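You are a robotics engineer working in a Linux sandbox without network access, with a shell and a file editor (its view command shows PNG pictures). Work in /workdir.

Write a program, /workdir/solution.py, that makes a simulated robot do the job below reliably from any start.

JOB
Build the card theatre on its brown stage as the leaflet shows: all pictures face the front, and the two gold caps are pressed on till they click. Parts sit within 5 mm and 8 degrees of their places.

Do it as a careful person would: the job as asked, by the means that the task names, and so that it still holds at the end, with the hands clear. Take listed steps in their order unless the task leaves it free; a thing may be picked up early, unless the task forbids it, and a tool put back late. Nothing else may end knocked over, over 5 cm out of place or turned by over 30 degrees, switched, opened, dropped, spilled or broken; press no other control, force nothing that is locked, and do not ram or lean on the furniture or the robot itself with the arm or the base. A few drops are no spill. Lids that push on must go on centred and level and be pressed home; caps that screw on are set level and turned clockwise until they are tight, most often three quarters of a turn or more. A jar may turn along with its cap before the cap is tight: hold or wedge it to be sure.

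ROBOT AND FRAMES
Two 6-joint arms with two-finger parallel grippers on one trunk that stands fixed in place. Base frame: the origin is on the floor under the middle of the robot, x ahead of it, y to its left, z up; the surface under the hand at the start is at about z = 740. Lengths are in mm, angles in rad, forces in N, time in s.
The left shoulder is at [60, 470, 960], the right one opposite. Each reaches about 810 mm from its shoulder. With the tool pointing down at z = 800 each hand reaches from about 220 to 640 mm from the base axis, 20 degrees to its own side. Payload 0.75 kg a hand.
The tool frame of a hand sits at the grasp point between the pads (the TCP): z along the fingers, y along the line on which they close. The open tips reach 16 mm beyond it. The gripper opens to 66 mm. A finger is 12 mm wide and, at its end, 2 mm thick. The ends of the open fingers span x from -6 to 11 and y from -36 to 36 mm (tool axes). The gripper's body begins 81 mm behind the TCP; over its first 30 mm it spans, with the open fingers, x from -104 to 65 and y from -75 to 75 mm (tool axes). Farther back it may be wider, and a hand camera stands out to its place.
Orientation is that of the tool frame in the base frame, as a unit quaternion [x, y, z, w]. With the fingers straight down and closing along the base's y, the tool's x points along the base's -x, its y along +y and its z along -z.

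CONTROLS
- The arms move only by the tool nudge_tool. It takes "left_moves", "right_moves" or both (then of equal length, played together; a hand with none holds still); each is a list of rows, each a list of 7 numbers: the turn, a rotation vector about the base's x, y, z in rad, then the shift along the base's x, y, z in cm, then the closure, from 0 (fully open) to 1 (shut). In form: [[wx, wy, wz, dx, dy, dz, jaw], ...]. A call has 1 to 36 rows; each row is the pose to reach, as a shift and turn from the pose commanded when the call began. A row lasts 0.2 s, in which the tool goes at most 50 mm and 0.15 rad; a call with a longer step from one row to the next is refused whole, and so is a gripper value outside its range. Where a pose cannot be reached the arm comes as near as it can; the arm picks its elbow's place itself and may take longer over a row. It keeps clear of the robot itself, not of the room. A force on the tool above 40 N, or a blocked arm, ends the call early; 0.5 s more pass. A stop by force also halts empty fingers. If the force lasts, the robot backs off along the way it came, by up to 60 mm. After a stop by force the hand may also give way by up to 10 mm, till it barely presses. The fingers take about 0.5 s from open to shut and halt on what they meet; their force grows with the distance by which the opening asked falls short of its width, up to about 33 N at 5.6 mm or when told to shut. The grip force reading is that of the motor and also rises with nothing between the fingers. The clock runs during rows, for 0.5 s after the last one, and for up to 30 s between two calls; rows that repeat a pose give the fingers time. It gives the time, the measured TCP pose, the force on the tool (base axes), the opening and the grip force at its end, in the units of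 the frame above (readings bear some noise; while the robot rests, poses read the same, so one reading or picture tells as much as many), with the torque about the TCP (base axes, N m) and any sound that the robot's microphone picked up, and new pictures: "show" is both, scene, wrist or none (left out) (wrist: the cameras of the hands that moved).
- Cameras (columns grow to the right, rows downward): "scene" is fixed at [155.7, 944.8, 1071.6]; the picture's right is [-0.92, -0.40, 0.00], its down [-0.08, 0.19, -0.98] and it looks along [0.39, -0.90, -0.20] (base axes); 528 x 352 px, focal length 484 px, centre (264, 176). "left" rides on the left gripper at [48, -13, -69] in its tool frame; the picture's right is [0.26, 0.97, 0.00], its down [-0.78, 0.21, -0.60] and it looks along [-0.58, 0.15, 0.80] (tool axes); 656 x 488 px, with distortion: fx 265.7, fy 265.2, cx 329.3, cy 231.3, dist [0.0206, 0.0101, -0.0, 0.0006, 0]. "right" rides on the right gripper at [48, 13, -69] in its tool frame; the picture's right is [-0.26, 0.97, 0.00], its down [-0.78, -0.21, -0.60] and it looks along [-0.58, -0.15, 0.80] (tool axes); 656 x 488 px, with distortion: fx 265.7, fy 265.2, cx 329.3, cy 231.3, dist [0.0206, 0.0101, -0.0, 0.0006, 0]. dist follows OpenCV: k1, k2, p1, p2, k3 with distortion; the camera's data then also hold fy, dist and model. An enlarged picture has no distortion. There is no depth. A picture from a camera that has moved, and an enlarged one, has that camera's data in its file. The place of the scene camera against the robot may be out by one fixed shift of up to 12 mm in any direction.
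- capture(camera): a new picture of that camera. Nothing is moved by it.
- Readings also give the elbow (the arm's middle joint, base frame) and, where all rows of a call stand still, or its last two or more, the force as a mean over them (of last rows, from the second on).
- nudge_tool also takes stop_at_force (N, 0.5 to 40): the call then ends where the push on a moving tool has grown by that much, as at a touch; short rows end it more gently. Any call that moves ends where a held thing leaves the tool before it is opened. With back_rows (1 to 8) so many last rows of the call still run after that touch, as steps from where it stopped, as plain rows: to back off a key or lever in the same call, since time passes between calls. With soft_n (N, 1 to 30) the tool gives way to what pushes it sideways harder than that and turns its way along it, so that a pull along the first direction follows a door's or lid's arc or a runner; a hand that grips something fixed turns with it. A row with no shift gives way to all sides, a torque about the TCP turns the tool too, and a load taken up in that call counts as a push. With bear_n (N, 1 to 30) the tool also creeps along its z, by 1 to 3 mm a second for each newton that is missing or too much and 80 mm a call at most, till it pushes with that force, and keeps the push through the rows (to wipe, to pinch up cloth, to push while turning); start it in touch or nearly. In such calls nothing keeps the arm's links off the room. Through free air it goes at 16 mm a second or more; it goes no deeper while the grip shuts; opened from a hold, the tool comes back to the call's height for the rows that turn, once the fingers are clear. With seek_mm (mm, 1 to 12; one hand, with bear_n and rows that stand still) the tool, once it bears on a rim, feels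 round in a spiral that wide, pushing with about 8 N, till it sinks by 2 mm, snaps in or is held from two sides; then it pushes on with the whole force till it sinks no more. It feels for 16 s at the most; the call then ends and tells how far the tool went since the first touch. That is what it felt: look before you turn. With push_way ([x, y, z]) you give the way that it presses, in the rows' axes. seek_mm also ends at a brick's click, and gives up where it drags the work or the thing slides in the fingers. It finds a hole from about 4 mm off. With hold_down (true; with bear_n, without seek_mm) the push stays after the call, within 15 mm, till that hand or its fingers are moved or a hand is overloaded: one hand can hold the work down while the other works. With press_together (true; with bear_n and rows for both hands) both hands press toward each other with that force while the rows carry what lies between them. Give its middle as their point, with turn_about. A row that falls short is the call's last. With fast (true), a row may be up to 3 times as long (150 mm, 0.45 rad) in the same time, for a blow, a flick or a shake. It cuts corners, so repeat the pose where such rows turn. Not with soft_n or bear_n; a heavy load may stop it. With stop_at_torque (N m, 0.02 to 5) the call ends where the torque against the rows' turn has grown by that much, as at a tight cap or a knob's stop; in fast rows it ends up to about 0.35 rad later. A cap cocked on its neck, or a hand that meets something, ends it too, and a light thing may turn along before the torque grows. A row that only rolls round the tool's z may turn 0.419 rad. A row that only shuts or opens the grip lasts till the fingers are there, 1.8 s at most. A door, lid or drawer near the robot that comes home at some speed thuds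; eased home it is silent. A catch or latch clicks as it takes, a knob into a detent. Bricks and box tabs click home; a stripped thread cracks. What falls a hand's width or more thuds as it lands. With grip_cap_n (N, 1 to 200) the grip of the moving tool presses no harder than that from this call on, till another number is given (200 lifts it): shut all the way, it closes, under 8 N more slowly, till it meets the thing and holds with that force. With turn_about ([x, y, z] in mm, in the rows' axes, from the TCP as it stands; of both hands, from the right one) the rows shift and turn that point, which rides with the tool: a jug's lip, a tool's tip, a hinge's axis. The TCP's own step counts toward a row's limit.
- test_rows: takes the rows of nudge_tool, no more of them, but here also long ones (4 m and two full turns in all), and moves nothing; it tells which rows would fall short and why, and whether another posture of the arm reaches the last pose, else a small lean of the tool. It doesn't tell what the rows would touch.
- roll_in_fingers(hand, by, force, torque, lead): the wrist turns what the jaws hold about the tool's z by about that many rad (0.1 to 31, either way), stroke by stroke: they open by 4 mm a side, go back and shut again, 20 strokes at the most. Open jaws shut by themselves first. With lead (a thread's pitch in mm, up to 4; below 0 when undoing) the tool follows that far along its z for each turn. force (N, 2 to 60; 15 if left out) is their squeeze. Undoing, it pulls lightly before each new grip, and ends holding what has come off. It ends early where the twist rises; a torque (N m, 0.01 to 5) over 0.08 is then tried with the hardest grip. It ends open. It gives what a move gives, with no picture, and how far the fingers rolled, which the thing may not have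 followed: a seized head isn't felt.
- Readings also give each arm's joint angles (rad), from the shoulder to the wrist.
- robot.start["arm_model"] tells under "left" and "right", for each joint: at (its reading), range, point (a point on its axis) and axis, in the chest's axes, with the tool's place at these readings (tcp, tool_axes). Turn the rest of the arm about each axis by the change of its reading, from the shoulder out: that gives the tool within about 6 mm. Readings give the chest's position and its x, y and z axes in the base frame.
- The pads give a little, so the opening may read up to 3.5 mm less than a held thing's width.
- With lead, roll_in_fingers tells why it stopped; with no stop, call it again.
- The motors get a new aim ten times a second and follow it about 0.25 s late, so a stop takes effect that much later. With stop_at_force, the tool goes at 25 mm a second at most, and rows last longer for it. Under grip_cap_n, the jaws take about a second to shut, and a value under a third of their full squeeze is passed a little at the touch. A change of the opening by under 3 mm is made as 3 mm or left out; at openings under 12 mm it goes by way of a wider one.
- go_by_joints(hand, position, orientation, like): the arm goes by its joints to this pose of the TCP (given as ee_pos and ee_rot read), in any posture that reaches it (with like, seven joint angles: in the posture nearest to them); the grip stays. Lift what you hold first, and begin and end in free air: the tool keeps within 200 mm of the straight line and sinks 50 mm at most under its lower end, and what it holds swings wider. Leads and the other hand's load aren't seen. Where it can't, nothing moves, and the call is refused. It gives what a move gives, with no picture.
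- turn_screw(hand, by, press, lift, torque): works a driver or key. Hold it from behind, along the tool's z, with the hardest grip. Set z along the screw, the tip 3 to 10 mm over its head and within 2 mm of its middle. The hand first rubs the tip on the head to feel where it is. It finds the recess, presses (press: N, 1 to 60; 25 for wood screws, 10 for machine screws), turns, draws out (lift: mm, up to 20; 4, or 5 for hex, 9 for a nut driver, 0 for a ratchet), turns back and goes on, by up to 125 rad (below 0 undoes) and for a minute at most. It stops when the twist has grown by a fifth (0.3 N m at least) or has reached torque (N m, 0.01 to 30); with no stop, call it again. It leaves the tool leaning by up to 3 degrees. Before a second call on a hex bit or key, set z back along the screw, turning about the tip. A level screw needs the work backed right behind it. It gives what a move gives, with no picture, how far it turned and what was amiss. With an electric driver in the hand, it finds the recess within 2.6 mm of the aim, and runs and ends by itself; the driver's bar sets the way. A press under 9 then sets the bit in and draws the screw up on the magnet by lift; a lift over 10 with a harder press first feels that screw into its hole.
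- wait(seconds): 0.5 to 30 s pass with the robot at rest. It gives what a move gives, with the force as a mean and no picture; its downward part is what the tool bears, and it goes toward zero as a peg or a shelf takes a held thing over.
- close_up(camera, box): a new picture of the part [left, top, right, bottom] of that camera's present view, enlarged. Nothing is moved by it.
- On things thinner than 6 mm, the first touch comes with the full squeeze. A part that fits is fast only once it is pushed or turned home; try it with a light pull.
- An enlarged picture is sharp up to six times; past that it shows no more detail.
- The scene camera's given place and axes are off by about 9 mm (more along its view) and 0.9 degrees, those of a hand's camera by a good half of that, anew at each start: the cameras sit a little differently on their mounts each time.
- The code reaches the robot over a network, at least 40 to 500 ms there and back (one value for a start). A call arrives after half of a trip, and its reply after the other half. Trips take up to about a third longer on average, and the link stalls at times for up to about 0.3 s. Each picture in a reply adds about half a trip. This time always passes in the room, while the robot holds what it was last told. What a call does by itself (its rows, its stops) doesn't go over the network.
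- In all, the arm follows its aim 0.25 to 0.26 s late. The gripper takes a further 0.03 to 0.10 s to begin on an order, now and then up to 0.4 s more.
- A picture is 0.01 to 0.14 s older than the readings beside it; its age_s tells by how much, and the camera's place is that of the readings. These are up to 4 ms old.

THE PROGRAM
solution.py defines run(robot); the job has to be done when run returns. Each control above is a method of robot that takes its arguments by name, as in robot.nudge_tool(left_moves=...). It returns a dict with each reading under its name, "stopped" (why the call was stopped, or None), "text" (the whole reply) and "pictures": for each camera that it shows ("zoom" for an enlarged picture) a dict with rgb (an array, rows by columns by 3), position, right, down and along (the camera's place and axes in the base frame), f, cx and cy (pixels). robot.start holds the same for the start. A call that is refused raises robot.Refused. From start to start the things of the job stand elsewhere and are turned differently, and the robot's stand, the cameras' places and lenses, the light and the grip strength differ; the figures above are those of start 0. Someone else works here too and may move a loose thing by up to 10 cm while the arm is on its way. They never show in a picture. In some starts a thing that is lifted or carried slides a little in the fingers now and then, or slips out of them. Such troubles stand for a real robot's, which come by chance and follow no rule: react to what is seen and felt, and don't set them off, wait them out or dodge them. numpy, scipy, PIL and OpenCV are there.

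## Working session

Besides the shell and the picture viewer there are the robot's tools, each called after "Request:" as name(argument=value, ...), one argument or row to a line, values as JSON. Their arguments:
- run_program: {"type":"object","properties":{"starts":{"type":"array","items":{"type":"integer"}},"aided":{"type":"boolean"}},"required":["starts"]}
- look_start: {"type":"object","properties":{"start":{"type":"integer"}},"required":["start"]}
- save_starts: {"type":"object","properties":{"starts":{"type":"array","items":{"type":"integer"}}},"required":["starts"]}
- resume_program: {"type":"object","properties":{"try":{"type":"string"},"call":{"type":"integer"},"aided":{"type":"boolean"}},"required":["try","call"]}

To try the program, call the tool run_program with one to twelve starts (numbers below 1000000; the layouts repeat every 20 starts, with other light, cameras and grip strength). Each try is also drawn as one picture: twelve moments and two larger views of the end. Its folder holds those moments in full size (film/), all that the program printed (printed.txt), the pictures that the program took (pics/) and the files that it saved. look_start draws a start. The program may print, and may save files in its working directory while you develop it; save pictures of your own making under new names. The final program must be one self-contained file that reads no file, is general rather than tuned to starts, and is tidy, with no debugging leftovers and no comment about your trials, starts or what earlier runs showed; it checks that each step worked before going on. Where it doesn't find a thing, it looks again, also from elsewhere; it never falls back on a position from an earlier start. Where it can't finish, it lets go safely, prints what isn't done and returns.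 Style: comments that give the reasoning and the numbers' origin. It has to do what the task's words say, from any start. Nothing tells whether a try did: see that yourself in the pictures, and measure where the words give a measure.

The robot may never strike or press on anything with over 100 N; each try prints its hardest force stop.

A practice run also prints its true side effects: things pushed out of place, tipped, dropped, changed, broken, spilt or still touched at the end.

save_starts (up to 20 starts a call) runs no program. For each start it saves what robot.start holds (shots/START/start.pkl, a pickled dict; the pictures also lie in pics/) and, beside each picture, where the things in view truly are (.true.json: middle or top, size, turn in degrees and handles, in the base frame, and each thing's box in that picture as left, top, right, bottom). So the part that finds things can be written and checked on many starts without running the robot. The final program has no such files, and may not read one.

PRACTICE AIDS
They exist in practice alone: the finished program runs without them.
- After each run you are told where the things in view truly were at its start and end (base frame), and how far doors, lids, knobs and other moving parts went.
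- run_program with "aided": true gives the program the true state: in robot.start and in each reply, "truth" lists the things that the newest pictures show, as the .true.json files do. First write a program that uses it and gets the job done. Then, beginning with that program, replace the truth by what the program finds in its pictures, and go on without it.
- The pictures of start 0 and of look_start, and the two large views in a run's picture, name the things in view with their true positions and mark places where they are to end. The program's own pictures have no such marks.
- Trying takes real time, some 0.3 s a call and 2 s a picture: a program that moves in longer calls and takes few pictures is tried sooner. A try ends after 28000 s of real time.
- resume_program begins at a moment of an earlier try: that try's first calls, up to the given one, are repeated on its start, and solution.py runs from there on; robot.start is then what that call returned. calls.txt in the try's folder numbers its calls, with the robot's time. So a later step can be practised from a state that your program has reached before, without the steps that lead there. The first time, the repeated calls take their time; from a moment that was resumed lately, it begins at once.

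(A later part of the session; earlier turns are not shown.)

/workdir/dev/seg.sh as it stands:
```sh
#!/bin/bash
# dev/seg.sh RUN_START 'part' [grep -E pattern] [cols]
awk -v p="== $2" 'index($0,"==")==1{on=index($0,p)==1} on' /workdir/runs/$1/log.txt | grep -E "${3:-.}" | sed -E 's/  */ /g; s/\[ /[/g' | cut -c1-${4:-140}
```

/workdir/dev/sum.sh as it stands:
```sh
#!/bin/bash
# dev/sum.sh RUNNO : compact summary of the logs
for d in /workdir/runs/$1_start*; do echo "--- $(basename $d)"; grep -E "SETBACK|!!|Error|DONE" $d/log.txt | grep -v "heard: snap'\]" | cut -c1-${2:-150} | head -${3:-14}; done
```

Request:
run_program(
  starts=[200,202,203,204,205,207,209,211,212,214,216,217],
)

```text
start 200: the program ran to its end; ended at 1145 s after 690 calls; force stops 0; side effects: none; picture: runs/067_start200/film.png
truly, at the start (base frame, mm): blue waves card middle [440.0, 402.0, 775.0], turned -90.0 degrees; teal waves card middle [440.0, -127.0, 779.0], turned -90.0 degrees; duck figure middle [440.0, 290.0, 790.0], turned -90.0 degrees; frog figure middle [440.0, -207.0, 787.0], turned -90.0 degrees; boat figure middle [440.0, -267.0, 797.0], turned -90.0 degrees; reeds card middle [495.0, 297.0, 800.0], turned -90.0 degrees; reeds card middle [495.0, -127.0, 800.0], turned -90.0 degrees; blossom tree middle [493.0, 397.0, 808.0], turned -90.0 degrees; autumn tree middle [494.0, -227.0, 808.0], turned -90.0 degrees; backdrop middle [658.0, 357.0, 827.0], turned -90.0 degrees; curtain arch middle [663.0, -187.0, 827.0], turned -90.0 degrees; roof rail middle [550.0, 357.0, 773.0], turned -90.0 degrees; roof rail middle [550.0, -187.0, 773.0], turned -90.0 degrees; purple bunting card middle [605.0, 357.0, 779.0], turned -90.0 degrees; cream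 bunting card middle [605.0, -187.0, 779.0], turned -90.0 degrees; footlight cap middle [407.0, 178.0, 765.0], turned -80.0 degrees
truly, at the end (base frame, mm): blue waves card middle [539.0, 84.0, 776.0], turned -90.0 degrees; teal waves card middle [602.0, 85.0, 780.0], turned -90.0 degrees; duck figure middle [560.0, 104.0, 791.0], turned -90.0 degrees; frog figure middle [560.0, 54.0, 788.0], turned -90.0 degrees; boat figure middle [623.0, 76.0, 798.0], turned -90.0 degrees; reeds card middle [581.0, 142.0, 801.0], turned -90.0 degrees; reeds card middle [581.0, 27.0, 801.0], turned -90.0 degrees; blossom tree middle [623.0, 135.0, 809.0], turned -90.0 degrees; autumn tree middle [623.0, 26.0, 809.0], turned -90.0 degrees; backdrop middle [644.0, 85.0, 828.0], turned -90.0 degrees; curtain arch middle [518.0, 85.0, 828.0], turned -90.0 degrees; roof rail middle [581.0, 163.0, 891.0], turned 0.0 degrees; roof rail middle [581.0, 7.0, 891.0], turned -180.0 degrees; purple bunting card middle [602.0, 84.0, 892.0], turned -90.0 degrees; cream bunting card middle [560.0, 84.0, 892.0], turned -90.0 degrees; footlight cap middle [491.0, 120.0, 776.0], turned -77.0 degrees
The theatre is built.

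start 202: the program ran to its end; ended at 1334 s after 806 calls; force stops 0; side effects: none; picture: runs/067_start202/film.png
truly, at the start (base frame, mm): blue waves card middle [490.0, 252.0, 775.0], turned -90.0 degrees; teal waves card middle [490.0, -277.0, 779.0], turned -90.0 degrees; duck figure middle [490.0, 139.0, 790.0], turned -90.0 degrees; frog figure middle [490.0, -357.0, 787.0], turned -90.0 degrees; boat figure middle [490.0, -417.0, 797.0], turned -90.0 degrees; reeds card middle [545.0, 147.0, 800.0], turned -90.0 degrees; reeds card middle [545.0, -277.0, 800.0], turned -90.0 degrees; blossom tree middle [543.0, 247.0, 808.0], turned -90.0 degrees; autumn tree middle [543.0, -377.0, 808.0], turned -90.0 degrees; backdrop middle [708.0, 207.0, 827.0], turned -90.0 degrees; curtain arch middle [713.0, -337.0, 827.0], turned -90.0 degrees; roof rail middle [600.0, 207.0, 773.0], turned -90.0 degrees; roof rail middle [600.0, -337.0, 773.0], turned -90.0 degrees; purple bunting card middle [655.0, 207.0, 779.0], turned -90.0 degrees; cream bunting card middle [655.0, -337.0, 779.0], turned -90.0 degrees; footlight cap middle [460.0, 27.0, 765.0], turned 95.0 degrees
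truly, at the end (base frame, mm): blue waves card middle [589.0, -64.0, 776.0], turned -90.0 degrees; teal waves card middle [651.0, -65.0, 780.0], turned -90.0 degrees; duck figure middle [610.0, -45.0, 791.0], turned -89.0 degrees; frog figure middle [609.0, -94.0, 788.0], turned -90.0 degrees; boat figure middle [673.0, -73.0, 798.0], turned -90.0 degrees; reeds card middle [632.0, -7.0, 801.0], turned -90.0 degrees; reeds card middle [631.0, -122.0, 801.0], turned -90.0 degrees; blossom tree middle [671.0, -14.0, 809.0], turned -90.0 degrees; autumn tree middle [670.0, -123.0, 809.0], turned -90.0 degrees; backdrop middle [694.0, -65.0, 828.0], turned -90.0 degrees; curtain arch middle [568.0, -65.0, 828.0], turned -90.0 degrees; roof rail middle [631.0, 13.0, 891.0], turned 0.0 degrees; roof rail middle [630.0, -143.0, 891.0], turned -180.0 degrees; purple bunting card middle [652.0, -64.0, 892.0], turned -90.0 degrees; cream bunting card middle [610.0, -65.0, 892.0], turned -90.0 degrees; footlight cap middle [541.0, -29.0, 776.0], turned 92.0 degrees
The theatre is built.

start 203: the program ran to its end; ended at 1303 s after 839 calls; force stops 0; side effects: none; picture: runs/067_start203/film.png
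truly, at the start (base frame, mm): blue waves card middle [490.0, 352.0, 775.0], turned -90.0 degrees; teal waves card middle [490.0, -177.0, 779.0], turned -90.0 degrees; duck figure middle [490.0, 240.0, 790.0], turned -90.0 degrees; frog figure middle [490.0, -257.0, 787.0], turned -90.0 degrees; boat figure middle [490.0, -317.0, 797.0], turned -90.0 degrees; reeds card middle [545.0, 247.0, 800.0], turned -90.0 degrees; reeds card middle [545.0, -177.0, 800.0], turned -90.0 degrees; blossom tree middle [543.0, 347.0, 808.0], turned -90.0 degrees; autumn tree middle [544.0, -277.0, 808.0], turned -90.0 degrees; backdrop middle [708.0, 307.0, 827.0], turned -90.0 degrees; curtain arch middle [713.0, -237.0, 827.0], turned -90.0 degrees; roof rail middle [600.0, 307.0, 773.0], turned -90.0 degrees; roof rail middle [600.0, -237.0, 773.0], turned -90.0 degrees; purple bunting card middle [655.0, 307.0, 779.0], turned -90.0 degrees; cream bunting card middle [655.0, -237.0, 779.0], turned -90.0 degrees; footlight cap middle [475.0, -49.0, 765.0], turned -90.0 degrees
truly, at the end (base frame, mm): blue waves card middle [589.0, 35.0, 776.0], turned -90.0 degrees; teal waves card middle [652.0, 35.0, 780.0], turned -90.0 degrees; duck figure middle [610.0, 55.0, 791.0], turned -90.0 degrees; frog figure middle [610.0, 5.0, 788.0], turned -90.0 degrees; boat figure middle [671.0, 27.0, 798.0], turned -90.0 degrees; reeds card middle [629.0, 93.0, 801.0], turned -90.0 degrees; reeds card middle [631.0, -23.0, 801.0], turned -90.0 degrees; blossom tree middle [674.0, 86.0, 809.0], turned -90.0 degrees; autumn tree middle [674.0, -23.0, 809.0], turned -90.0 degrees; backdrop middle [694.0, 35.0, 828.0], turned -90.0 degrees; curtain arch middle [568.0, 35.0, 828.0], turned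 -90.0 degrees; roof rail middle [631.0, 113.0, 891.0], turned 0.0 degrees; roof rail middle [631.0, -43.0, 891.0], turned -180.0 degrees; purple bunting card middle [652.0, 35.0, 892.0], turned -90.0 degrees; cream bunting card middle [610.0, 34.0, 892.0], turned -90.0 degrees; footlight cap middle [541.0, 70.0, 776.0], turned -91.0 degrees
Trying again: the left rail has shifted in the fingers
The theatre is built.

start 204: the program ran to its end; ended at 1437 s after 819 calls; force stops 0; side effects: none; picture: runs/067_start204/film.png
truly, at the start (base frame, mm): blue waves card middle [490.0, 352.0, 775.0], turned -90.0 degrees; teal waves card middle [490.0, -177.0, 779.0], turned -90.0 degrees; duck figure middle [490.0, 240.0, 790.0], turned -90.0 degrees; frog figure middle [490.0, -257.0, 787.0], turned -90.0 degrees; boat figure middle [490.0, -317.0, 797.0], turned -90.0 degrees; reeds card middle [545.0, 247.0, 800.0], turned -90.0 degrees; reeds card middle [545.0, -177.0, 800.0], turned -90.0 degrees; blossom tree middle [543.0, 347.0, 808.0], turned -90.0 degrees; autumn tree middle [544.0, -277.0, 808.0], turned -90.0 degrees; backdrop middle [708.0, 307.0, 827.0], turned -90.0 degrees; curtain arch middle [713.0, -237.0, 827.0], turned -90.0 degrees; roof rail middle [600.0, 307.0, 773.0], turned -90.0 degrees; roof rail middle [600.0, -237.0, 773.0], turned -90.0 degrees; purple bunting card middle [655.0, 307.0, 779.0], turned -90.0 degrees; cream bunting card middle [655.0, -237.0, 779.0], turned -90.0 degrees; footlight cap middle [476.0, 68.0, 765.0], turned 57.0 degrees
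truly, at the end (base frame, mm): blue waves card middle [588.0, 36.0, 776.0], turned -90.0 degrees; teal waves card middle [651.0, 36.0, 780.0], turned -90.0 degrees; duck figure middle [609.0, 56.0, 791.0], turned -90.0 degrees; frog figure middle [609.0, 6.0, 788.0], turned -90.0 degrees; boat figure middle [671.0, 29.0, 798.0], turned -90.0 degrees; reeds card middle [630.0, 94.0, 801.0], turned -90.0 degrees; reeds card middle [629.0, -21.0, 801.0], turned -90.0 degrees; blossom tree middle [670.0, 87.0, 809.0], turned -90.0 degrees; autumn tree middle [673.0, -22.0, 809.0], turned -90.0 degrees; backdrop middle [693.0, 37.0, 828.0], turned -90.0 degrees; curtain arch middle [567.0, 35.0, 828.0], turned -90.0 degrees; roof rail middle [630.0, 114.0, 891.0], turned 0.0 degrees; roof rail middle [630.0, -42.0, 891.0], turned -180.0 degrees; purple bunting card middle [651.0, 35.0, 892.0], turned -90.0 degrees; cream bunting card middle [609.0, 36.0, 892.0], turned -90.0 degrees; footlight cap middle [540.0, 71.0, 776.0], turned 58.0 degrees
Trying again: the left rail has shifted in the fingers
The theatre is built.

start 205: the program ran to its end; ended at 1163 s after 752 calls; force stops 0; side effects: none; picture: runs/067_start205/film.png
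truly, at the start (base frame, mm): blue waves card middle [390.0, 202.0, 775.0], turned -90.0 degrees; teal waves card middle [390.0, -327.0, 779.0], turned -90.0 degrees; duck figure middle [390.0, 89.0, 790.0], turned -90.0 degrees; frog figure middle [390.0, -407.0, 787.0], turned -90.0 degrees; boat figure middle [390.0, -467.0, 797.0], turned -90.0 degrees; reeds card middle [445.0, 97.0, 800.0], turned -90.0 degrees; reeds card middle [445.0, -327.0, 800.0], turned -90.0 degrees; blossom tree middle [443.0, 197.0, 808.0], turned -90.0 degrees; autumn tree middle [443.0, -427.0, 808.0], turned -90.0 degrees; backdrop middle [608.0, 157.0, 827.0], turned -90.0 degrees; curtain arch middle [613.0, -387.0, 827.0], turned -90.0 degrees; roof rail middle [500.0, 157.0, 773.0], turned -90.0 degrees; roof rail middle [500.0, -387.0, 773.0], turned -90.0 degrees; purple bunting card middle [555.0, 157.0, 779.0], turned -90.0 degrees; cream bunting card middle [555.0, -387.0, 779.0], turned -90.0 degrees; footlight cap middle [375.0, -31.0, 765.0], turned -90.0 degrees
truly, at the end (base frame, mm): blue waves card middle [489.0, -114.0, 776.0], turned -90.0 degrees; teal waves card middle [552.0, -114.0, 780.0], turned -90.0 degrees; duck figure middle [510.0, -94.0, 791.0], turned -90.0 degrees; frog figure middle [510.0, -144.0, 788.0], turned -90.0 degrees; boat figure middle [573.0, -123.0, 798.0], turned -90.0 degrees; reeds card middle [531.0, -57.0, 801.0], turned -90.0 degrees; reeds card middle [530.0, -172.0, 801.0], turned -90.0 degrees; blossom tree middle [573.0, -64.0, 809.0], turned -91.0 degrees; autumn tree middle [573.0, -172.0, 809.0], turned -90.0 degrees; backdrop middle [593.0, -115.0, 828.0], turned -90.0 degrees; curtain arch middle [467.0, -114.0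, 828.0], turned -90.0 degrees; roof rail middle [531.0, -36.0, 892.0], turned 0.0 degrees; roof rail middle [530.0, -192.0, 891.0], turned 180.0 degrees; purple bunting card middle [551.0, -114.0, 892.0], turned -90.0 degrees; cream bunting card middle [510.0, -114.0, 892.0], turned -90.0 degrees; footlight cap middle [441.0, -79.0, 776.0], turned -89.0 degrees
The theatre is built.

start 207: the program ran to its end; ended at 1066 s after 737 calls; force stops 0; side effects: none; picture: runs/067_start207/film.png
truly, at the start (base frame, mm): blue waves card middle [340.0, 252.0, 775.0], turned -90.0 degrees; teal waves card middle [340.0, -277.0, 779.0], turned -90.0 degrees; duck figure middle [340.0, 139.0, 790.0], turned -90.0 degrees; frog figure middle [340.0, -357.0, 787.0], turned -90.0 degrees; boat figure middle [340.0, -417.0, 797.0], turned -90.0 degrees; reeds card middle [395.0, 147.0, 800.0], turned -90.0 degrees; reeds card middle [395.0, -277.0, 800.0], turned -90.0 degrees; blossom tree middle [393.0, 247.0, 808.0], turned -90.0 degrees; autumn tree middle [393.0, -377.0, 808.0], turned -90.0 degrees; backdrop middle [558.0, 207.0, 827.0], turned -90.0 degrees; curtain arch middle [563.0, -337.0, 827.0], turned -90.0 degrees; roof rail middle [450.0, 207.0, 773.0], turned -90.0 degrees; roof rail middle [450.0, -337.0, 773.0], turned -90.0 degrees; purple bunting card middle [505.0, 207.0, 779.0], turned -90.0 degrees; cream bunting card middle [505.0, -337.0, 779.0], turned -90.0 degrees; footlight cap middle [321.0, -25.0, 765.0], turned -21.0 degrees
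truly, at the end (base frame, mm): blue waves card middle [439.0, -65.0, 776.0], turned -90.0 degrees; teal waves card middle [502.0, -64.0, 780.0], turned -90.0 degrees; duck figure middle [460.0, -45.0, 791.0], turned -90.0 degrees; frog figure middle [460.0, -94.0, 788.0], turned -90.0 degrees; boat figure middle [523.0, -73.0, 798.0], turned -90.0 degrees; reeds card middle [481.0, -7.0, 801.0], turned -90.0 degrees; reeds card middle [481.0, -122.0, 801.0], turned -90.0 degrees; blossom tree middle [523.0, -15.0, 809.0], turned -90.0 degrees; autumn tree middle [520.0, -122.0, 809.0], turned -90.0 degrees; backdrop middle [544.0, -65.0, 828.0], turned -90.0 degrees; curtain arch middle [418.0, -64.0, 828.0], turned -90.0 degrees; roof rail middle [481.0, 13.0, 891.0], turned 0.0 degrees; roof rail middle [481.0, -143.0, 891.0], turned 179.0 degrees; purple bunting card middle [502.0, -67.0, 892.0], turned -90.0 degrees; cream bunting card middle [460.0, -64.0, 892.0], turned -90.0 degrees; footlight cap middle [391.0, -99.0, 776.0], turned -19.0 degrees
The theatre is built.

start 209: the program ran to its end; ended at 1027 s after 770 calls; force stops 0; side effects: none; picture: runs/067_start209/film.png
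truly, at the start (base frame, mm): blue waves card middle [290.0, 252.0, 775.0], turned -90.0 degrees; teal waves card middle [290.0, -277.0, 779.0], turned -90.0 degrees; duck figure middle [290.0, 139.0, 790.0], turned -90.0 degrees; frog figure middle [290.0, -357.0, 787.0], turned -90.0 degrees; boat figure middle [290.0, -417.0, 797.0], turned -90.0 degrees; reeds card middle [345.0, 147.0, 800.0], turned -90.0 degrees; reeds card middle [345.0, -277.0, 800.0], turned -90.0 degrees; blossom tree middle [343.0, 247.0, 808.0], turned -90.0 degrees; autumn tree middle [343.0, -377.0, 808.0], turned -90.0 degrees; backdrop middle [508.0, 207.0, 827.0], turned -90.0 degrees; curtain arch middle [513.0, -337.0, 827.0], turned -90.0 degrees; roof rail middle [400.0, 207.0, 773.0], turned -90.0 degrees; roof rail middle [400.0, -337.0, 773.0], turned -90.0 degrees; purple bunting card middle [455.0, 207.0, 779.0], turned -90.0 degrees; cream bunting card middle [455.0, -337.0, 779.0], turned -90.0 degrees; footlight cap middle [270.0, -38.0, 765.0], turned -38.0 degrees
truly, at the end (base frame, mm): blue waves card middle [389.0, -65.0, 776.0], turned -90.0 degrees; teal waves card middle [452.0, -64.0, 780.0], turned -90.0 degrees; duck figure middle [410.0, -45.0, 791.0], turned -90.0 degrees; frog figure middle [410.0, -95.0, 788.0], turned -90.0 degrees; boat figure middle [473.0, -73.0, 798.0], turned -90.0 degrees; reeds card middle [431.0, -7.0, 801.0], turned -90.0 degrees; reeds card middle [431.0, -122.0, 801.0], turned -90.0 degrees; blossom tree middle [474.0, -15.0, 809.0], turned -90.0 degrees; autumn tree middle [473.0, -123.0, 809.0], turned -90.0 degrees; backdrop middle [494.0, -65.0, 828.0], turned -90.0 degrees; curtain arch middle [368.0, -65.0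, 828.0], turned -90.0 degrees; roof rail middle [431.0, 13.0, 891.0], turned 0.0 degrees; roof rail middle [431.0, -143.0, 891.0], turned 180.0 degrees; purple bunting card middle [452.0, -66.0, 892.0], turned -90.0 degrees; cream bunting card middle [410.0, -64.0, 892.0], turned -90.0 degrees; footlight cap middle [341.0, -29.0, 776.0], turned -39.0 degrees
Trying again: the left arm was stopped
The theatre is built.

start 211: the program ran to its end; ended at 1102 s after 718 calls; force stops 0; side effects: none; picture: runs/067_start211/film.png
truly, at the start (base frame, mm): blue waves card middle [440.0, 252.0, 775.0], turned -90.0 degrees; teal waves card middle [440.0, -277.0, 779.0], turned -90.0 degrees; duck figure middle [440.0, 139.0, 790.0], turned -90.0 degrees; frog figure middle [440.0, -357.0, 787.0], turned -90.0 degrees; boat figure middle [440.0, -417.0, 797.0], turned -90.0 degrees; reeds card middle [495.0, 147.0, 800.0], turned -90.0 degrees; reeds card middle [495.0, -277.0, 800.0], turned -90.0 degrees; blossom tree middle [493.0, 247.0, 808.0], turned -90.0 degrees; autumn tree middle [493.0, -377.0, 808.0], turned -90.0 degrees; backdrop middle [658.0, 207.0, 827.0], turned -90.0 degrees; curtain arch middle [663.0, -337.0, 827.0], turned -90.0 degrees; roof rail middle [550.0, 207.0, 773.0], turned -90.0 degrees; roof rail middle [550.0, -337.0, 773.0], turned -90.0 degrees; purple bunting card middle [605.0, 207.0, 779.0], turned -90.0 degrees; cream bunting card middle [605.0, -337.0, 779.0], turned -90.0 degrees; footlight cap middle [417.0, -22.0, 765.0], turned 55.0 degrees
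truly, at the end (base frame, mm): blue waves card middle [538.0, -64.0, 776.0], turned -90.0 degrees; teal waves card middle [602.0, -65.0, 780.0], turned -90.0 degrees; duck figure middle [560.0, -44.0, 791.0], turned -90.0 degrees; frog figure middle [559.0, -94.0, 788.0], turned -91.0 degrees; boat figure middle [623.0, -72.0, 798.0], turned -90.0 degrees; reeds card middle [581.0, -6.0, 801.0], turned -90.0 degrees; reeds card middle [580.0, -122.0, 801.0], turned -90.0 degrees; blossom tree middle [621.0, -14.0, 809.0], turned -90.0 degrees; autumn tree middle [620.0, -122.0, 809.0], turned -90.0 degrees; backdrop middle [643.0, -64.0, 828.0], turned -90.0 degrees; curtain arch middle [518.0, -65.0, 828.0], turned -90.0 degrees; roof rail middle [581.0, 13.0, 891.0], turned 0.0 degrees; roof rail middle [581.0, -143.0, 891.0], turned 180.0 degrees; purple bunting card middle [602.0, -64.0, 892.0], turned -90.0 degrees; cream bunting card middle [560.0, -63.0, 892.0], turned -90.0 degrees; footlight cap middle [491.0, -29.0, 776.0], turned 56.0 degrees
The theatre is built.

start 212: the program ran to its end; ended at 1180 s after 785 calls; force stops 0; side effects: none; picture: runs/067_start212/film.png
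truly, at the start (base frame, mm): blue waves card middle [490.0, 352.0, 775.0], turned -90.0 degrees; teal waves card middle [490.0, -177.0, 779.0], turned -90.0 degrees; duck figure middle [490.0, 239.0, 790.0], turned -90.0 degrees; frog figure middle [490.0, -257.0, 787.0], turned -90.0 degrees; reeds card middle [545.0, 247.0, 800.0], turned -90.0 degrees; reeds card middle [545.0, -177.0, 800.0], turned -90.0 degrees; blossom tree middle [543.0, 347.0, 808.0], turned -90.0 degrees; autumn tree middle [543.0, -277.0, 808.0], turned -90.0 degrees; backdrop middle [708.0, 307.0, 827.0], turned -90.0 degrees; curtain arch middle [713.0, -237.0, 827.0], turned -90.0 degrees; roof rail middle [600.0, 307.0, 773.0], turned -90.0 degrees; roof rail middle [600.0, -237.0, 773.0], turned -90.0 degrees; purple bunting card middle [655.0, 307.0, 779.0], turned -90.0 degrees; cream bunting card middle [655.0, -237.0, 779.0], turned -90.0 degrees; footlight cap middle [460.0, 75.0, 765.0], turned -153.0 degrees; footlight cap middle [475.0, -49.0, 765.0], turned -90.0 degrees
truly, at the end (base frame, mm): blue waves card middle [588.0, 36.0, 776.0], turned -90.0 degrees; teal waves card middle [651.0, 36.0, 780.0], turned -90.0 degrees; duck figure middle [608.0, 55.0, 791.0], turned -90.0 degrees; boat figure middle [672.0, 28.0, 798.0], turned -90.0 degrees; reeds card middle [629.0, 94.0, 801.0], turned -89.0 degrees; reeds card middle [630.0, -23.0, 801.0], turned -90.0 degrees; blossom tree middle [669.0, 86.0, 809.0], turned -90.0 degrees; autumn tree middle [672.0, -22.0, 809.0], turned -90.0 degrees; backdrop middle [693.0, 36.0, 828.0], turned -90.0 degrees; curtain arch middle [567.0, 36.0, 828.0], turned -90.0 degrees; roof rail middle [629.0, 114.0, 891.0],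 turned 0.0 degrees; roof rail middle [630.0, -42.0, 891.0], turned -180.0 degrees; purple bunting card middle [650.0, 34.0, 892.0], turned -90.0 degrees; cream bunting card middle [609.0, 34.0, 892.0], turned -90.0 degrees; footlight cap middle [539.0, 70.0, 776.0], turned -156.0 degrees; footlight cap middle [540.0, 0.0, 776.0], turned -92.0 degrees
The theatre is built.

start 214: the program ran to its end; ended at 1114 s after 742 calls; force stops 0; side effects: none; picture: runs/067_start214/film.png
truly, at the start (base frame, mm): blue waves card middle [390.0, 402.0, 775.0], turned -90.0 degrees; teal waves card middle [390.0, -127.0, 779.0], turned -90.0 degrees; duck figure middle [390.0, 289.0, 790.0], turned -90.0 degrees; frog figure middle [390.0, -207.0, 787.0], turned -90.0 degrees; boat figure middle [390.0, -267.0, 797.0], turned -90.0 degrees; reeds card middle [445.0, 297.0, 800.0], turned -90.0 degrees; reeds card middle [445.0, -127.0, 800.0], turned -90.0 degrees; blossom tree middle [443.0, 397.0, 808.0], turned -90.0 degrees; autumn tree middle [443.0, -227.0, 808.0], turned -90.0 degrees; backdrop middle [608.0, 357.0, 827.0], turned -90.0 degrees; curtain arch middle [613.0, -187.0, 827.0], turned -90.0 degrees; roof rail middle [500.0, 357.0, 773.0], turned -90.0 degrees; roof rail middle [500.0, -187.0, 773.0], turned -90.0 degrees; purple bunting card middle [555.0, 357.0, 779.0], turned -90.0 degrees; cream bunting card middle [555.0, -187.0, 779.0], turned -90.0 degrees; footlight cap middle [366.0, 165.0, 765.0], turned -112.0 degrees
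truly, at the end (base frame, mm): blue waves card middle [489.0, 84.0, 776.0], turned -90.0 degrees; teal waves card middle [552.0, 84.0, 780.0], turned -90.0 degrees; duck figure middle [510.0, 104.0, 791.0], turned -90.0 degrees; frog figure middle [510.0, 55.0, 788.0], turned -90.0 degrees; boat figure middle [573.0, 76.0, 798.0], turned -90.0 degrees; reeds card middle [529.0, 142.0, 801.0], turned -90.0 degrees; reeds card middle [531.0, 26.0, 801.0], turned -90.0 degrees; blossom tree middle [573.0, 134.0, 809.0], turned -90.0 degrees; autumn tree middle [575.0, 26.0, 809.0], turned -90.0 degrees; backdrop middle [594.0, 84.0, 828.0], turned -90.0 degrees; curtain arch middle [468.0, 84.0, 828.0], turned -90.0 degrees; roof rail middle [531.0, 162.0, 891.0], turned 0.0 degrees; roof rail middle [531.0, 7.0, 891.0], turned -180.0 degrees; purple bunting card middle [552.0, 84.0, 892.0], turned -90.0 degrees; cream bunting card middle [510.0, 85.0, 892.0], turned -90.0 degrees; footlight cap middle [441.0, 119.0, 776.0], turned -111.0 degrees
The theatre is built.

start 216: the program ran to its end; ended at 1102 s after 738 calls; force stops 0; side effects: none; picture: runs/067_start216/film.png
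truly, at the start (base frame, mm): blue waves card middle [440.0, 302.0, 775.0], turned -90.0 degrees; teal waves card middle [440.0, -227.0, 779.0], turned -90.0 degrees; duck figure middle [440.0, 190.0, 790.0], turned -90.0 degrees; frog figure middle [440.0, -307.0, 787.0], turned -90.0 degrees; reeds card middle [495.0, 197.0, 800.0], turned -90.0 degrees; reeds card middle [495.0, -227.0, 800.0], turned -90.0 degrees; blossom tree middle [493.0, 297.0, 808.0], turned -90.0 degrees; autumn tree middle [494.0, -327.0, 808.0], turned -90.0 degrees; backdrop middle [658.0, 257.0, 827.0], turned -90.0 degrees; curtain arch middle [663.0, -287.0, 827.0], turned -90.0 degrees; roof rail middle [550.0, 257.0, 773.0], turned -90.0 degrees; roof rail middle [550.0, -287.0, 773.0], turned -90.0 degrees; purple bunting card middle [605.0, 257.0, 779.0], turned -90.0 degrees; cream bunting card middle [605.0, -287.0, 779.0], turned -90.0 degrees; footlight cap middle [425.0, 69.0, 765.0], turned -90.0 degrees; footlight cap middle [425.0, -99.0, 765.0], turned -90.0 degrees
truly, at the end (base frame, mm): blue waves card middle [539.0, -16.0, 776.0], turned -90.0 degrees; teal waves card middle [601.0, -16.0, 780.0], turned -90.0 degrees; duck figure middle [559.0, 4.0, 791.0], turned -90.0 degrees; frog figure middle [560.0, -46.0, 788.0], turned -90.0 degrees; boat figure middle [623.0, -24.0, 798.0], turned -90.0 degrees; reeds card middle [580.0, 43.0, 801.0], turned -90.0 degrees; reeds card middle [581.0, -74.0, 801.0], turned -90.0 degrees; blossom tree middle [624.0, 34.0, 809.0], turned -90.0 degrees; autumn tree middle [625.0, -73.0, 809.0], turned -90.0 degrees; backdrop middle [644.0, -15.0, 828.0], turned -90.0 degrees; curtain arch middle [518.0, -15.0, 828.0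], turned -90.0 degrees; roof rail middle [580.0, 63.0, 891.0], turned 0.0 degrees; roof rail middle [581.0, -93.0, 891.0], turned -180.0 degrees; purple bunting card middle [602.0, -17.0, 892.0], turned -90.0 degrees; cream bunting card middle [560.0, -16.0, 892.0], turned -90.0 degrees; footlight cap middle [490.0, 19.0, 776.0], turned -90.0 degrees
Trying again: the left rail has shifted in the fingers
The theatre is built.

start 217: the program ran to its end; ended at 1134 s after 711 calls; force stops 0; side effects: none; picture: runs/067_start217/film.png
truly, at the start (base frame, mm): blue waves card middle [340.0, 352.0, 775.0], turned -90.0 degrees; teal waves card middle [340.0, -177.0, 779.0], turned -90.0 degrees; duck figure middle [340.0, 240.0, 790.0], turned -90.0 degrees; frog figure middle [340.0, -257.0, 787.0], turned -90.0 degrees; boat figure middle [340.0, -317.0, 797.0], turned -90.0 degrees; reeds card middle [395.0, 247.0, 800.0], turned -90.0 degrees; reeds card middle [395.0, -177.0, 800.0], turned -90.0 degrees; blossom tree middle [393.0, 347.0, 808.0], turned -90.0 degrees; autumn tree middle [394.0, -277.0, 808.0], turned -90.0 degrees; backdrop middle [558.0, 307.0, 827.0], turned -90.0 degrees; curtain arch middle [563.0, -237.0, 827.0], turned -90.0 degrees; roof rail middle [450.0, 307.0, 773.0], turned -90.0 degrees; roof rail middle [450.0, -237.0, 773.0], turned -90.0 degrees; purple bunting card middle [505.0, 307.0, 779.0], turned -90.0 degrees; cream bunting card middle [505.0, -237.0, 779.0], turned -90.0 degrees; footlight cap middle [308.0, 139.0, 765.0], turned 68.0 degrees
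truly, at the end (base frame, mm): blue waves card middle [439.0, 35.0, 776.0], turned -90.0 degrees; teal waves card middle [502.0, 35.0, 780.0], turned -90.0 degrees; duck figure middle [460.0, 54.0, 791.0], turned -90.0 degrees; frog figure middle [461.0, 5.0, 788.0], turned -90.0 degrees; boat figure middle [523.0, 27.0, 798.0], turned -90.0 degrees; reeds card middle [482.0, 93.0, 801.0], turned -90.0 degrees; reeds card middle [481.0, -23.0, 801.0], turned -90.0 degrees; blossom tree middle [523.0, 85.0, 809.0], turned -90.0 degrees; autumn tree middle [525.0, -23.0, 809.0], turned -90.0 degrees; backdrop middle [544.0, 36.0, 828.0], turned -90.0 degrees; curtain arch middle [418.0, 35.0, 828.0], turned -90.0 degrees; roof rail middle [480.0, 113.0, 891.0], turned 0.0 degrees; roof rail middle [481.0, -43.0, 891.0], turned -180.0 degrees; purple bunting card middle [501.0, 34.0, 892.0], turned -90.0 degrees; cream bunting card middle [460.0, 36.0, 892.0], turned -90.0 degrees; footlight cap middle [391.0, 69.0, 776.0], turned 70.0 degrees
The theatre is built.
```

```bash
cd /workdir && dev/sum.sh 067 230 | grep -v DONE; for r in 067_start203 067_start204 067_start216; do dev/seg.sh $r 'left rail' '==|held|SETB|\^|stand left' 150 | head -7; done
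```

```text
--- 067_start200
--- 067_start202
--- 067_start203
SETBACK the left rail has shifted in the fingers c647 review < carry < build < persist < run < run < <module> < _run_code < _run_module_as_main
--- 067_start204
SETBACK the left rail has shifted in the fingers c644 review < carry < build < persist < run < run < <module> < _run_code < _run_module_as_main
--- 067_start205
--- 067_start207
--- 067_start209
    !! c620 811.3 stopped in row 5 (left hand): the held thing left the tool; the commanded pose is now the measured one []
SETBACK the left arm was stopped c620 move < draw_out < take < fetch < build < persist < run < run < <module> < _run_code < _run
--- 067_start211
--- 067_start212
--- 067_start214
--- 067_start216
SETBACK the left rail has shifted in the fingers c596 review < carry < build < persist < run < run < <module> < _run_code < _run_module_as_main
--- 067_start217
== left rail l t48 (0,22) a0 L0 c626 t941 real1288
 stand left rail #111 116 0.86 [-0.8 1.9 0.2 -0. -0. -0.2]
 ^ [-1. -0.4 36.4] g1.5 s546 [12 1 -4]
 held #114 232 0.92 chg [1. -0.2 1.2 0.1 1.8 -0.1] off [-1.5 -3.9 22.4 -2. -3.8 18.4] rot [-0. 1.8 -0.2] c647 t983 gap 1.2 F [0.1, 0.3, 1.3]
SETBACK the left rail has shifted in the fingers c647 review < carry < build < persist < run < run < <module> < _run_code < _run_module_as_main
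== left rail l t50 (0,25) a0 L0 > r t40 (-28,10) a0 L3 > l t48 (7,12) a0 L0 c654 t990 real1345
 held #115 229 0.87 chg [0.2 0.3 0.7 0.1 0.1 -0.1] off [-52.6 158.9 -11.5 -178.6 284.7 -11.8] rot [0.2 0. -89.9] c662 t1010 gap 1.2 F [-0.1, -0.2, 2.4
== left rail l t40 (-1,21) a0 L0 c620 t1052 real1346
 stand left rail #114 102 0.80 [-0.2 -0.5 -0.1 -0.1 0.1 -0.2]
 ^ [-0.6 -1.7 32.7] g1.7 s539 [3 0 -5]
 held #118 261 0.89 chg [4.6 -0.7 1.8 0.6 0.5 -0.8] off [-1.5 0.4 16.9 -0.8 0.4 15.2] rot [-0.5 0.7 0.3] c639 t1096 gap 1.1 F [-6.8, 5.9, -1.1]
 held #119 262 0.93 chg [-0.1 0.6 0.1 -0.9 -0.3 0.8] off [-0.6 0.7 2.6 -1. 0.7 3.1] rot [1.5 -0.2 -0.2] c644 t1101 gap 1.1 F [5.4, -3.0, 2.8]
SETBACK the left rail has shifted in the fingers c644 review < carry < build < persist < run < run < <module> < _run_code < _run_module_as_main
== left rail l t40 (-4,25) a0 L0 > r t48 (-30,8) a0 L3 > l t40 (-11,10) a0 L0 c651 t1110 real1410
== left rail l t32 (-2,21) a0 L0 c576 t827 real1147
 stand left rail #101 90 0.98 [0.1 -0.1 -0. -0.1 -1.5 -0.1]
 ^ [0.8 -2.9 37.1] g1.6 s499 [4 0 -4]
 held #104 258 0.95 chg [1.2 -0.8 -1.5 1.4 0.5 -1.7] off [-3.1 5.5 24.8 -1.1 5.6 30.1] rot [-2.3 -2.5 0.9] c596 t865 gap 1.6 F [-8.8, 7.5, -1.7]
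SETBACK the left rail has shifted in the fingers c596 review < carry < build < persist < run < run < <module> < _run_code < _run_module_as_main
== left rail l t32 (-4,20) a0 L3 > r t56 (-18,11) a0 L3 > l t48 (-1,12) a0 L0 c603 t872 real1207
 held #105 238 0.91 chg [-0.7 0.3 2.1 -1.5 -0. 1.3] off [-5.4 124.3 -15.6 -131.4 253.4 -16.2] rot [1.1 -0.6 -91.4] c611 t888 gap 1.6 F [-0.4, -0.1, 2.
```

View /workdir/runs/067_start212/film.png

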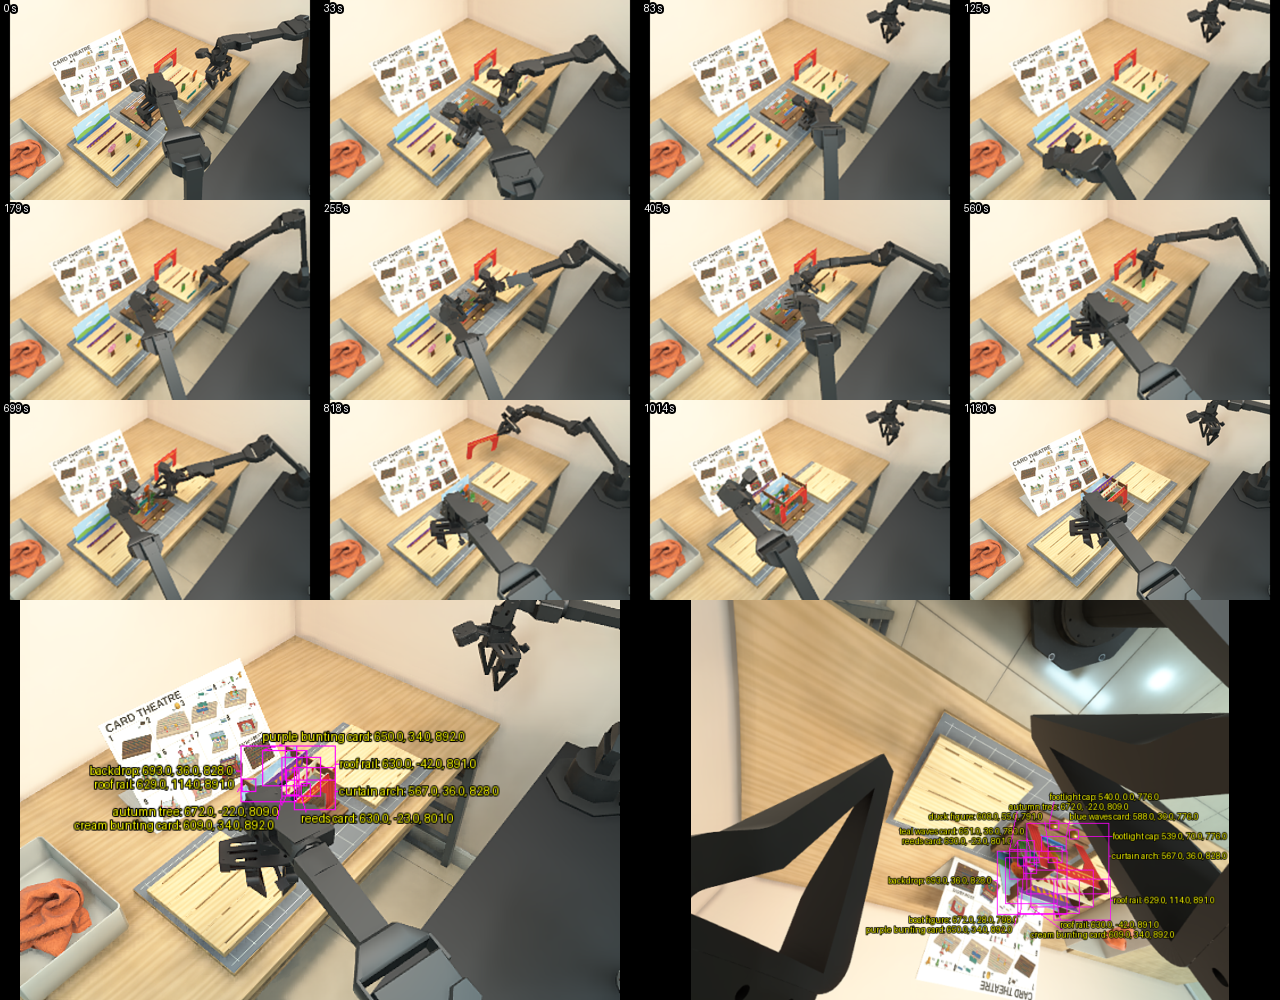

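```bash
cd /workdir && grep -n -B12 -A22 "held thing left" runs/067_start209/log.txt | cut -c1-150 | sed 's/  */ /g'; echo; for d in runs/06[67]_start*; do b=$(basename $d); for p in 'right rail' 'left rail' 'blue waves'; do dev/seg.sh $b "$p" '==|held' 100 | head -2 | sed -E 's/c[0-9]+ t[0-9]+ real[0-9]+//; s/held #[0-9]+ [0-9]+ //; s/off.*//; s/== //' | tr '\n' ' ' | cut -c1-85 | tr '\n' '|'; done; echo; done | cut -c1-260
```

```text
468- > open_t [7.1 1.8 2. ] g15.3 [4 3 2] 
469- jaw r 15.0 [ 0.5 0.6 -1. 0.2 -0.2 0.1] c604 t789 gap 15.3 F [3.6, 2.8, 2.0]
470- > go_str [ 6.9 2.5 18.8] g15.3 [ 0 0 -4] 
471- loc l OK f630 n1 214 0.71 [-0. 0. 0. -0. -0. -0.] 
472- BUILT right rail #109 207 0.87 [ 0.9 0.1 -0. 5.9 0.1 -0.2] c607
473-== left rail l t16 (-4,20) a0 L0 c607 t791 real1125
474- loc l OK f266 n13 410 0.67 [-0.5 -0.5 -0.1 0. -0.1 0.1] #110
475- stand left rail #111 114 0.94 [-0.1 0.2 -0.2 -0.1 -1.4 -0. ]
476- jaw l 15.0 [-0.1 0.3 -0.3 0.1 -0. -0. ] c612 t801 gap 14.8 F [0.9, -1.0, 2.5]
477- steer l True 0 [ 0.7 0.5 -0.5 0.1 0.1 -0.1] s399 c613 t803 gap 14.8 F [-4.8, 2.7, 1.6]
478- steer l False 4 [ 0.5 -0.3 -1.3 0.1 -0.1 -0.4] s397 c618 t808 gap 14.8 F [-5.2, 3.4, 2.4]
479- jaw l 0 [ 0.1 -0.1 -0. 0. 0.1 0.2] c619 t809 gap 1.8 F [-5.6, 3.1, 1.5]
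480: !! c620 811.3 stopped in row 5 (left hand): the held thing left the tool; the commanded pose is now the measured one []
481- ^ [-0. -5.8 33.2] g0.0 s399 [-1 1 1]
482-SETBACK the left arm was stopped c620 move < draw_out < take < fetch < build < persist < run < run < <module> < _run_code < _run
483- jaw l 15.0 [ 0.6 -0.6 -0.1 -0.1 -0.2 0.1] c623 t814 gap 15.1 F [0.9, 0.0, 0.4]
484- jaw r 15.3 [ 0.1 0.1 0.2 0. -0. 0. ] c627 t818 gap 15.3 F [-4.5, -3.9, -2.1]
485- loc l OK f266 n1 443 0.80 [-0.8 -0.2 -0. -0. -0.1 0. ] 
486- stand left rail #112 131 0.95 [ 0.3 0.1 0.1 0.1 -3.3 -0. ]
487- rack left rail FOUND 0.00 131 0.95 [ 0.3 271.8 4.3] [ 0.1 -1.5 0. ]
488-== left rail l t8 (7,20) a0 L0 c632 t824 real1164
489- loc l OK f266 n1 548 0.75 [-0.8 -1.3 -0.8 0. -0.1 0. ] 
490- stand left rail #113 111 0.94 [ 0.2 -0.9 0. 0.1 -1.7 0.1]
491- jaw l 15.0 [ 1. 0.5 0.2 0.2 -0.4 -0.2] c637 t833 gap 15.1 F [0.9, -1.8, 3.4]
492- steer l True 0 [ 0.1 -0.1 -0.5 -0.2 0.2 0. ] s409 c638 t835 gap 15.1 F [-6.4, 2.0, 1.3]
493- steer l False 4 [ 2.8 -1.9 2. -0.1 -0.5 -0.3] s409 c643 t840 gap 15.1 F [1.8, -1.6, -4.6]
494- jaw l 0 [-1.3 -0.7 0.4 -0.1 0.2 -0.3] c644 t841 gap 1.6 F [2.5, -1.7, 1.0]
495- ^ [ 2.9 3. 36.8] g1.6 s411 [ 1 0 -5]
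496- jaw r 66.0 [ 0.7 1. 1. 0. -0.1 0.2] c650 t859 gap 66.0 F [-3.9, -3.6, -1.0]
497- loc r OK f266 n13 235 0.66 [ 0.3 0.7 -0.1 0. -0.1 -0.2] #114
498- stage [(np.int64(169), np.float64(0.63)), (np.int64(57), np.float64(0.76))] [0.74, 0.34, -0.08]
499- stand backdrop #115 217 0.89 [-1. 0.4 -0.1 0.1 1.4 0.3]
500- stand arch #116 144 0.91 [-0. 1.2 0. -0. 0. -0.1]
501- loc r OK f776 n13 233 0.65 [0.3 0.4 0.3 0. 0.1 0.1] #117
502- held #118 273 0.95 chg [ 0.9 0.2 -1.1 -0.2 0.1 -0.4] off [-0.9 2.5 22.6 -0.2 2.6 28.8] rot [ 0. -2.8 0.3] c654 t862 gap 1.3 F [-2.9, 4.4,

right rail r t56 (-3,23) a0 L0   0.88 chg [0.6 0.1 -1.9 -0. -0.6 0.1]  |left rail l t48 (0,22) a0 L0   0.86 chg [0.9 -0.2 -0.4 0.1 -0.8 0. ]  |blue waves l t40 (-3,21) a0 L7   0.95 chg [-1.2 0.1 0.3 0.3 -0.7 0.1]  |
right rail r t56 (-3,23) a0 L0   0.90 chg [0.5 0. -0.1 -0.1 0.4 0.2]  |left rail l t48 (0,22) a0 L0   0.97 chg [0.8 -0.5 -0.7 0.4 -0.2 -0.2]  |blue waves l t40 (2,22) a0 L8   0.94 chg [1.4 -0.4 2.9 0.5 0.6 -0.7]  |
right rail r t0 (0,20) a0 L0   0.83 chg [0.3 0.2 -0.8 -0.4 0.1 0.3]  |left rail l t32 (-2,21) a0 L0   0.93 chg [0.1 -0.3 0.2 0.8 0.5 -1.6]  |blue waves l t32 (1,22) a0 L0   0.95 chg [1.5 0.3 -0.2 1.1 -0.2 0. ]  |
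right rail r t0 (0,20) a0 L0   0.84 chg [0.5 0.1 -0.1 -0.2 0.1 0.1]  |left rail l t48 (0,22) a0 L0   0.96 chg [0.4 -0.7 0.1 0.9 0.6 -1.3]  |blue waves l t40 (2,22) a0 L0   0.93 chg [-0.3 0.4 -1.1 0.9 -1. 0.2]  |
right rail r t16 (4,20) a0 L0   0.91 chg [0.1 0.3 0.3 -1.1 0.1 0.6]  |left rail l t24 (-3,21) a0 L0   0.93 chg [1.3 -0.2 -1. -0.2 -0. 0.2]  |blue waves l t24 (-1,20) a0 L0   0.95 chg [-0.4 -0.8 -0.2 0.7 -0.3 -1.1]  |
right rail r t48 (-0,22) a0 L0   0.95 chg [0.7 0.6 -1.3 -0.8 -0.1 1. ]  |left rail l t8 (1,19) a0 L0   0.92 chg [0.2 -0.3 0.3 0.5 -0.2 -0.1]  |blue waves l t0 (0,19) a0 L0   0.97 chg [-0.2 -0.2 -0.1 -0. -0.4 -0.3]  |
right rail r t32 (2,21) a0 L0   0.96 chg [0.3 0.5 -1.6 -1.1 0.3 1.2]  |left rail l t56 (36,23) a0 L0   0.97 chg [-0.6 0.3 -0.8 -0. 0.2 -0.2]  |blue waves l t40 (2,22) a0 L32 > r t48 (-20,21) a0 L1   0.93 chg [-0.7 -0.6 -0.5 0.8 |
right rail r t48 (-0,22) a0 L0   0.83 chg [0.6 0.3 0.4 -0.3 0.1 0.1]  |left rail l t24 (3,20) a0 L0   0.92 chg [0.5 -0.2 -0.3 0.7 0.2 -0.5]  |blue waves l t32 (1,22) a0 L0   0.94 chg [1.9 -0.4 2.9 -0.3 1.2 -1. ]  |
right rail r t56 (-3,23) a0 L0   0.93 chg [0.8 0.1 -0.5 -0.1 0.6 0. ]  |left rail l t24 (3,20) a0 L0   0.87 chg [0.7 -0.3 -0.4 0.1 0.1 -0. ]  |blue waves l t16 (-2,19) a0 L0   0.94 chg [0.2 -0.1 0. 0.6 -0.3 0.2]  |
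right rail r t32 (2,21) a0 L0   0.94 chg [0.5 0.4 -1.7 -1. 0.3 0.8]  |left rail l t56 (36,23) a0 L0   0.98 chg [1.1 -0.1 -0.3 -0.1 0.2 -0. ]  |blue waves l t40 (2,22) a0 L33 > r t48 (-20,21) a0 L0   0.94 chg [0.8 -0.2 -0.7 0.7 -|
right rail r t56 (-3,23) a0 L0   0.88 chg [0. 0.3 -2.1 -0.3 -0.7 0.4]  |left rail l t48 (0,22) a0 L0   0.92 chg [1. -0.2 1.2 0.1 1.8 -0.1]  |blue waves l t40 (-3,21) a0 L7   0.95 chg [0.1 0. 0. 0.3 -0.5 -0.4]  |
right rail r t56 (-3,23) a0 L0   0.89 chg [0.5 0.2 -1.3 -0.4 -0.2 -0. ]  |left rail l t40 (-1,21) a0 L0   0.89 chg [4.6 -0.7 1.8 0.6 0.5 -0.8]  |blue waves l t40 (-3,21) a0 L5   0.92 chg [0.5 -0.6 0.1 0.2 -0.5 -1. ]  |
right rail r t0 (0,20) a0 L0   0.89 chg [1.1 0.4 -0.1 -0.7 -0.1 -0.1]  |left rail l t56 (36,23) a0 L0   0.98 chg [-0.7 0.2 -0.4 -0.3 0.8 0.2]  |blue waves l t48 (-2,21) a0 L16   0.94 chg [-1.3 0.2 -2.2 -0.5 0. 0. ]  |
right rail r t0 (0,20) a0 L0   0.93 chg [1.2 1.2 -0.4 -1.6 0.1 0.6]  |left rail l t24 (3,20) a0 L0   0.94 chg [0.7 0.1 -0.2 0.3 0.1 -0.5]  |blue waves l t32 (1,22) a0 L0   0.92 chg [-0.4 0.5 -2.4 -0.3 -0.5 0.7]  |
right rail r t0 (0,20) a0 L0   0.92 chg [1.2 1.3 0.9 -1.8 -0.1 0.5]  |left rail l t16 (-4,20) a0 L0   !! c620 811.3 stopped in row 5 (left hand): the held |blue waves l t16 (-2,19) a0 L0   0.86 chg [-2.2 0.6 -3.5 -0.6 -1.1 1.5]  |
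right rail r t24 (-3,20) a0 L0   0.96 chg [1.1 0.5 -0.7 -1.1 0.2 0.7]  |left rail l t48 (0,22) a0 L0   0.87 chg [0.9 -0.2 0.4 0.4 0.5 0.1]  |blue waves l t40 (2,22) a0 L13   0.94 chg [-2. 0.5 -0.5 -0.1 -1.5 0.7]  |
right rail r t56 (-3,23) a0 L0   0.96 chg [0.3 0.3 -0.5 -0.2 0.3 0. ]  |left rail l t40 (-1,21) a0 L0   0.91 chg [1.1 -0.5 -1. 0.7 0.2 -0.7]  |blue waves l t40 (2,22) a0 L8   0.96 chg [-0.7 0.3 0.1 0.5 -0.3 0.1]  |
right rail r t48 (-0,22) a0 L0   0.85 chg [0.2 0.4 0.6 -0.5 0.2 0. ]  |left rail l t8 (1,19) a0 L0   0.98 chg [1.1 -0.1 0.3 0.4 -0. -0.2]  |blue waves l t0 (0,19) a0 L0   0.95 chg [-0.6 -0.6 0.5 0.8 -0.1 -0.3]  |
right rail r t32 (2,21) a0 L0   0.95 chg [1.2 0.7 -0.6 -1.3 0.3 1.3]  |left rail l t32 (-2,21) a0 L0   0.95 chg [1.2 -0.8 -1.5 1.4 0.5 -1.7]  |blue waves l t40 (2,22) a0 L0   0.96 chg [-0.6 -0.4 0.3 0.5 -0.3 -0.6]  |
right rail r t16 (4,20) a0 L0   0.89 chg [-0.2 0.3 -0.1 -0.6 0. 0.2]  |left rail l t8 (1,19) a0 L0   0.93 chg [0.7 -0. 3. 0.2 -0. -0.2]  |blue waves l t0 (0,19) a0 L0   0.94 chg [-0.1 -0.7 0.3 0.8 -0.1 -0.4]  |
```

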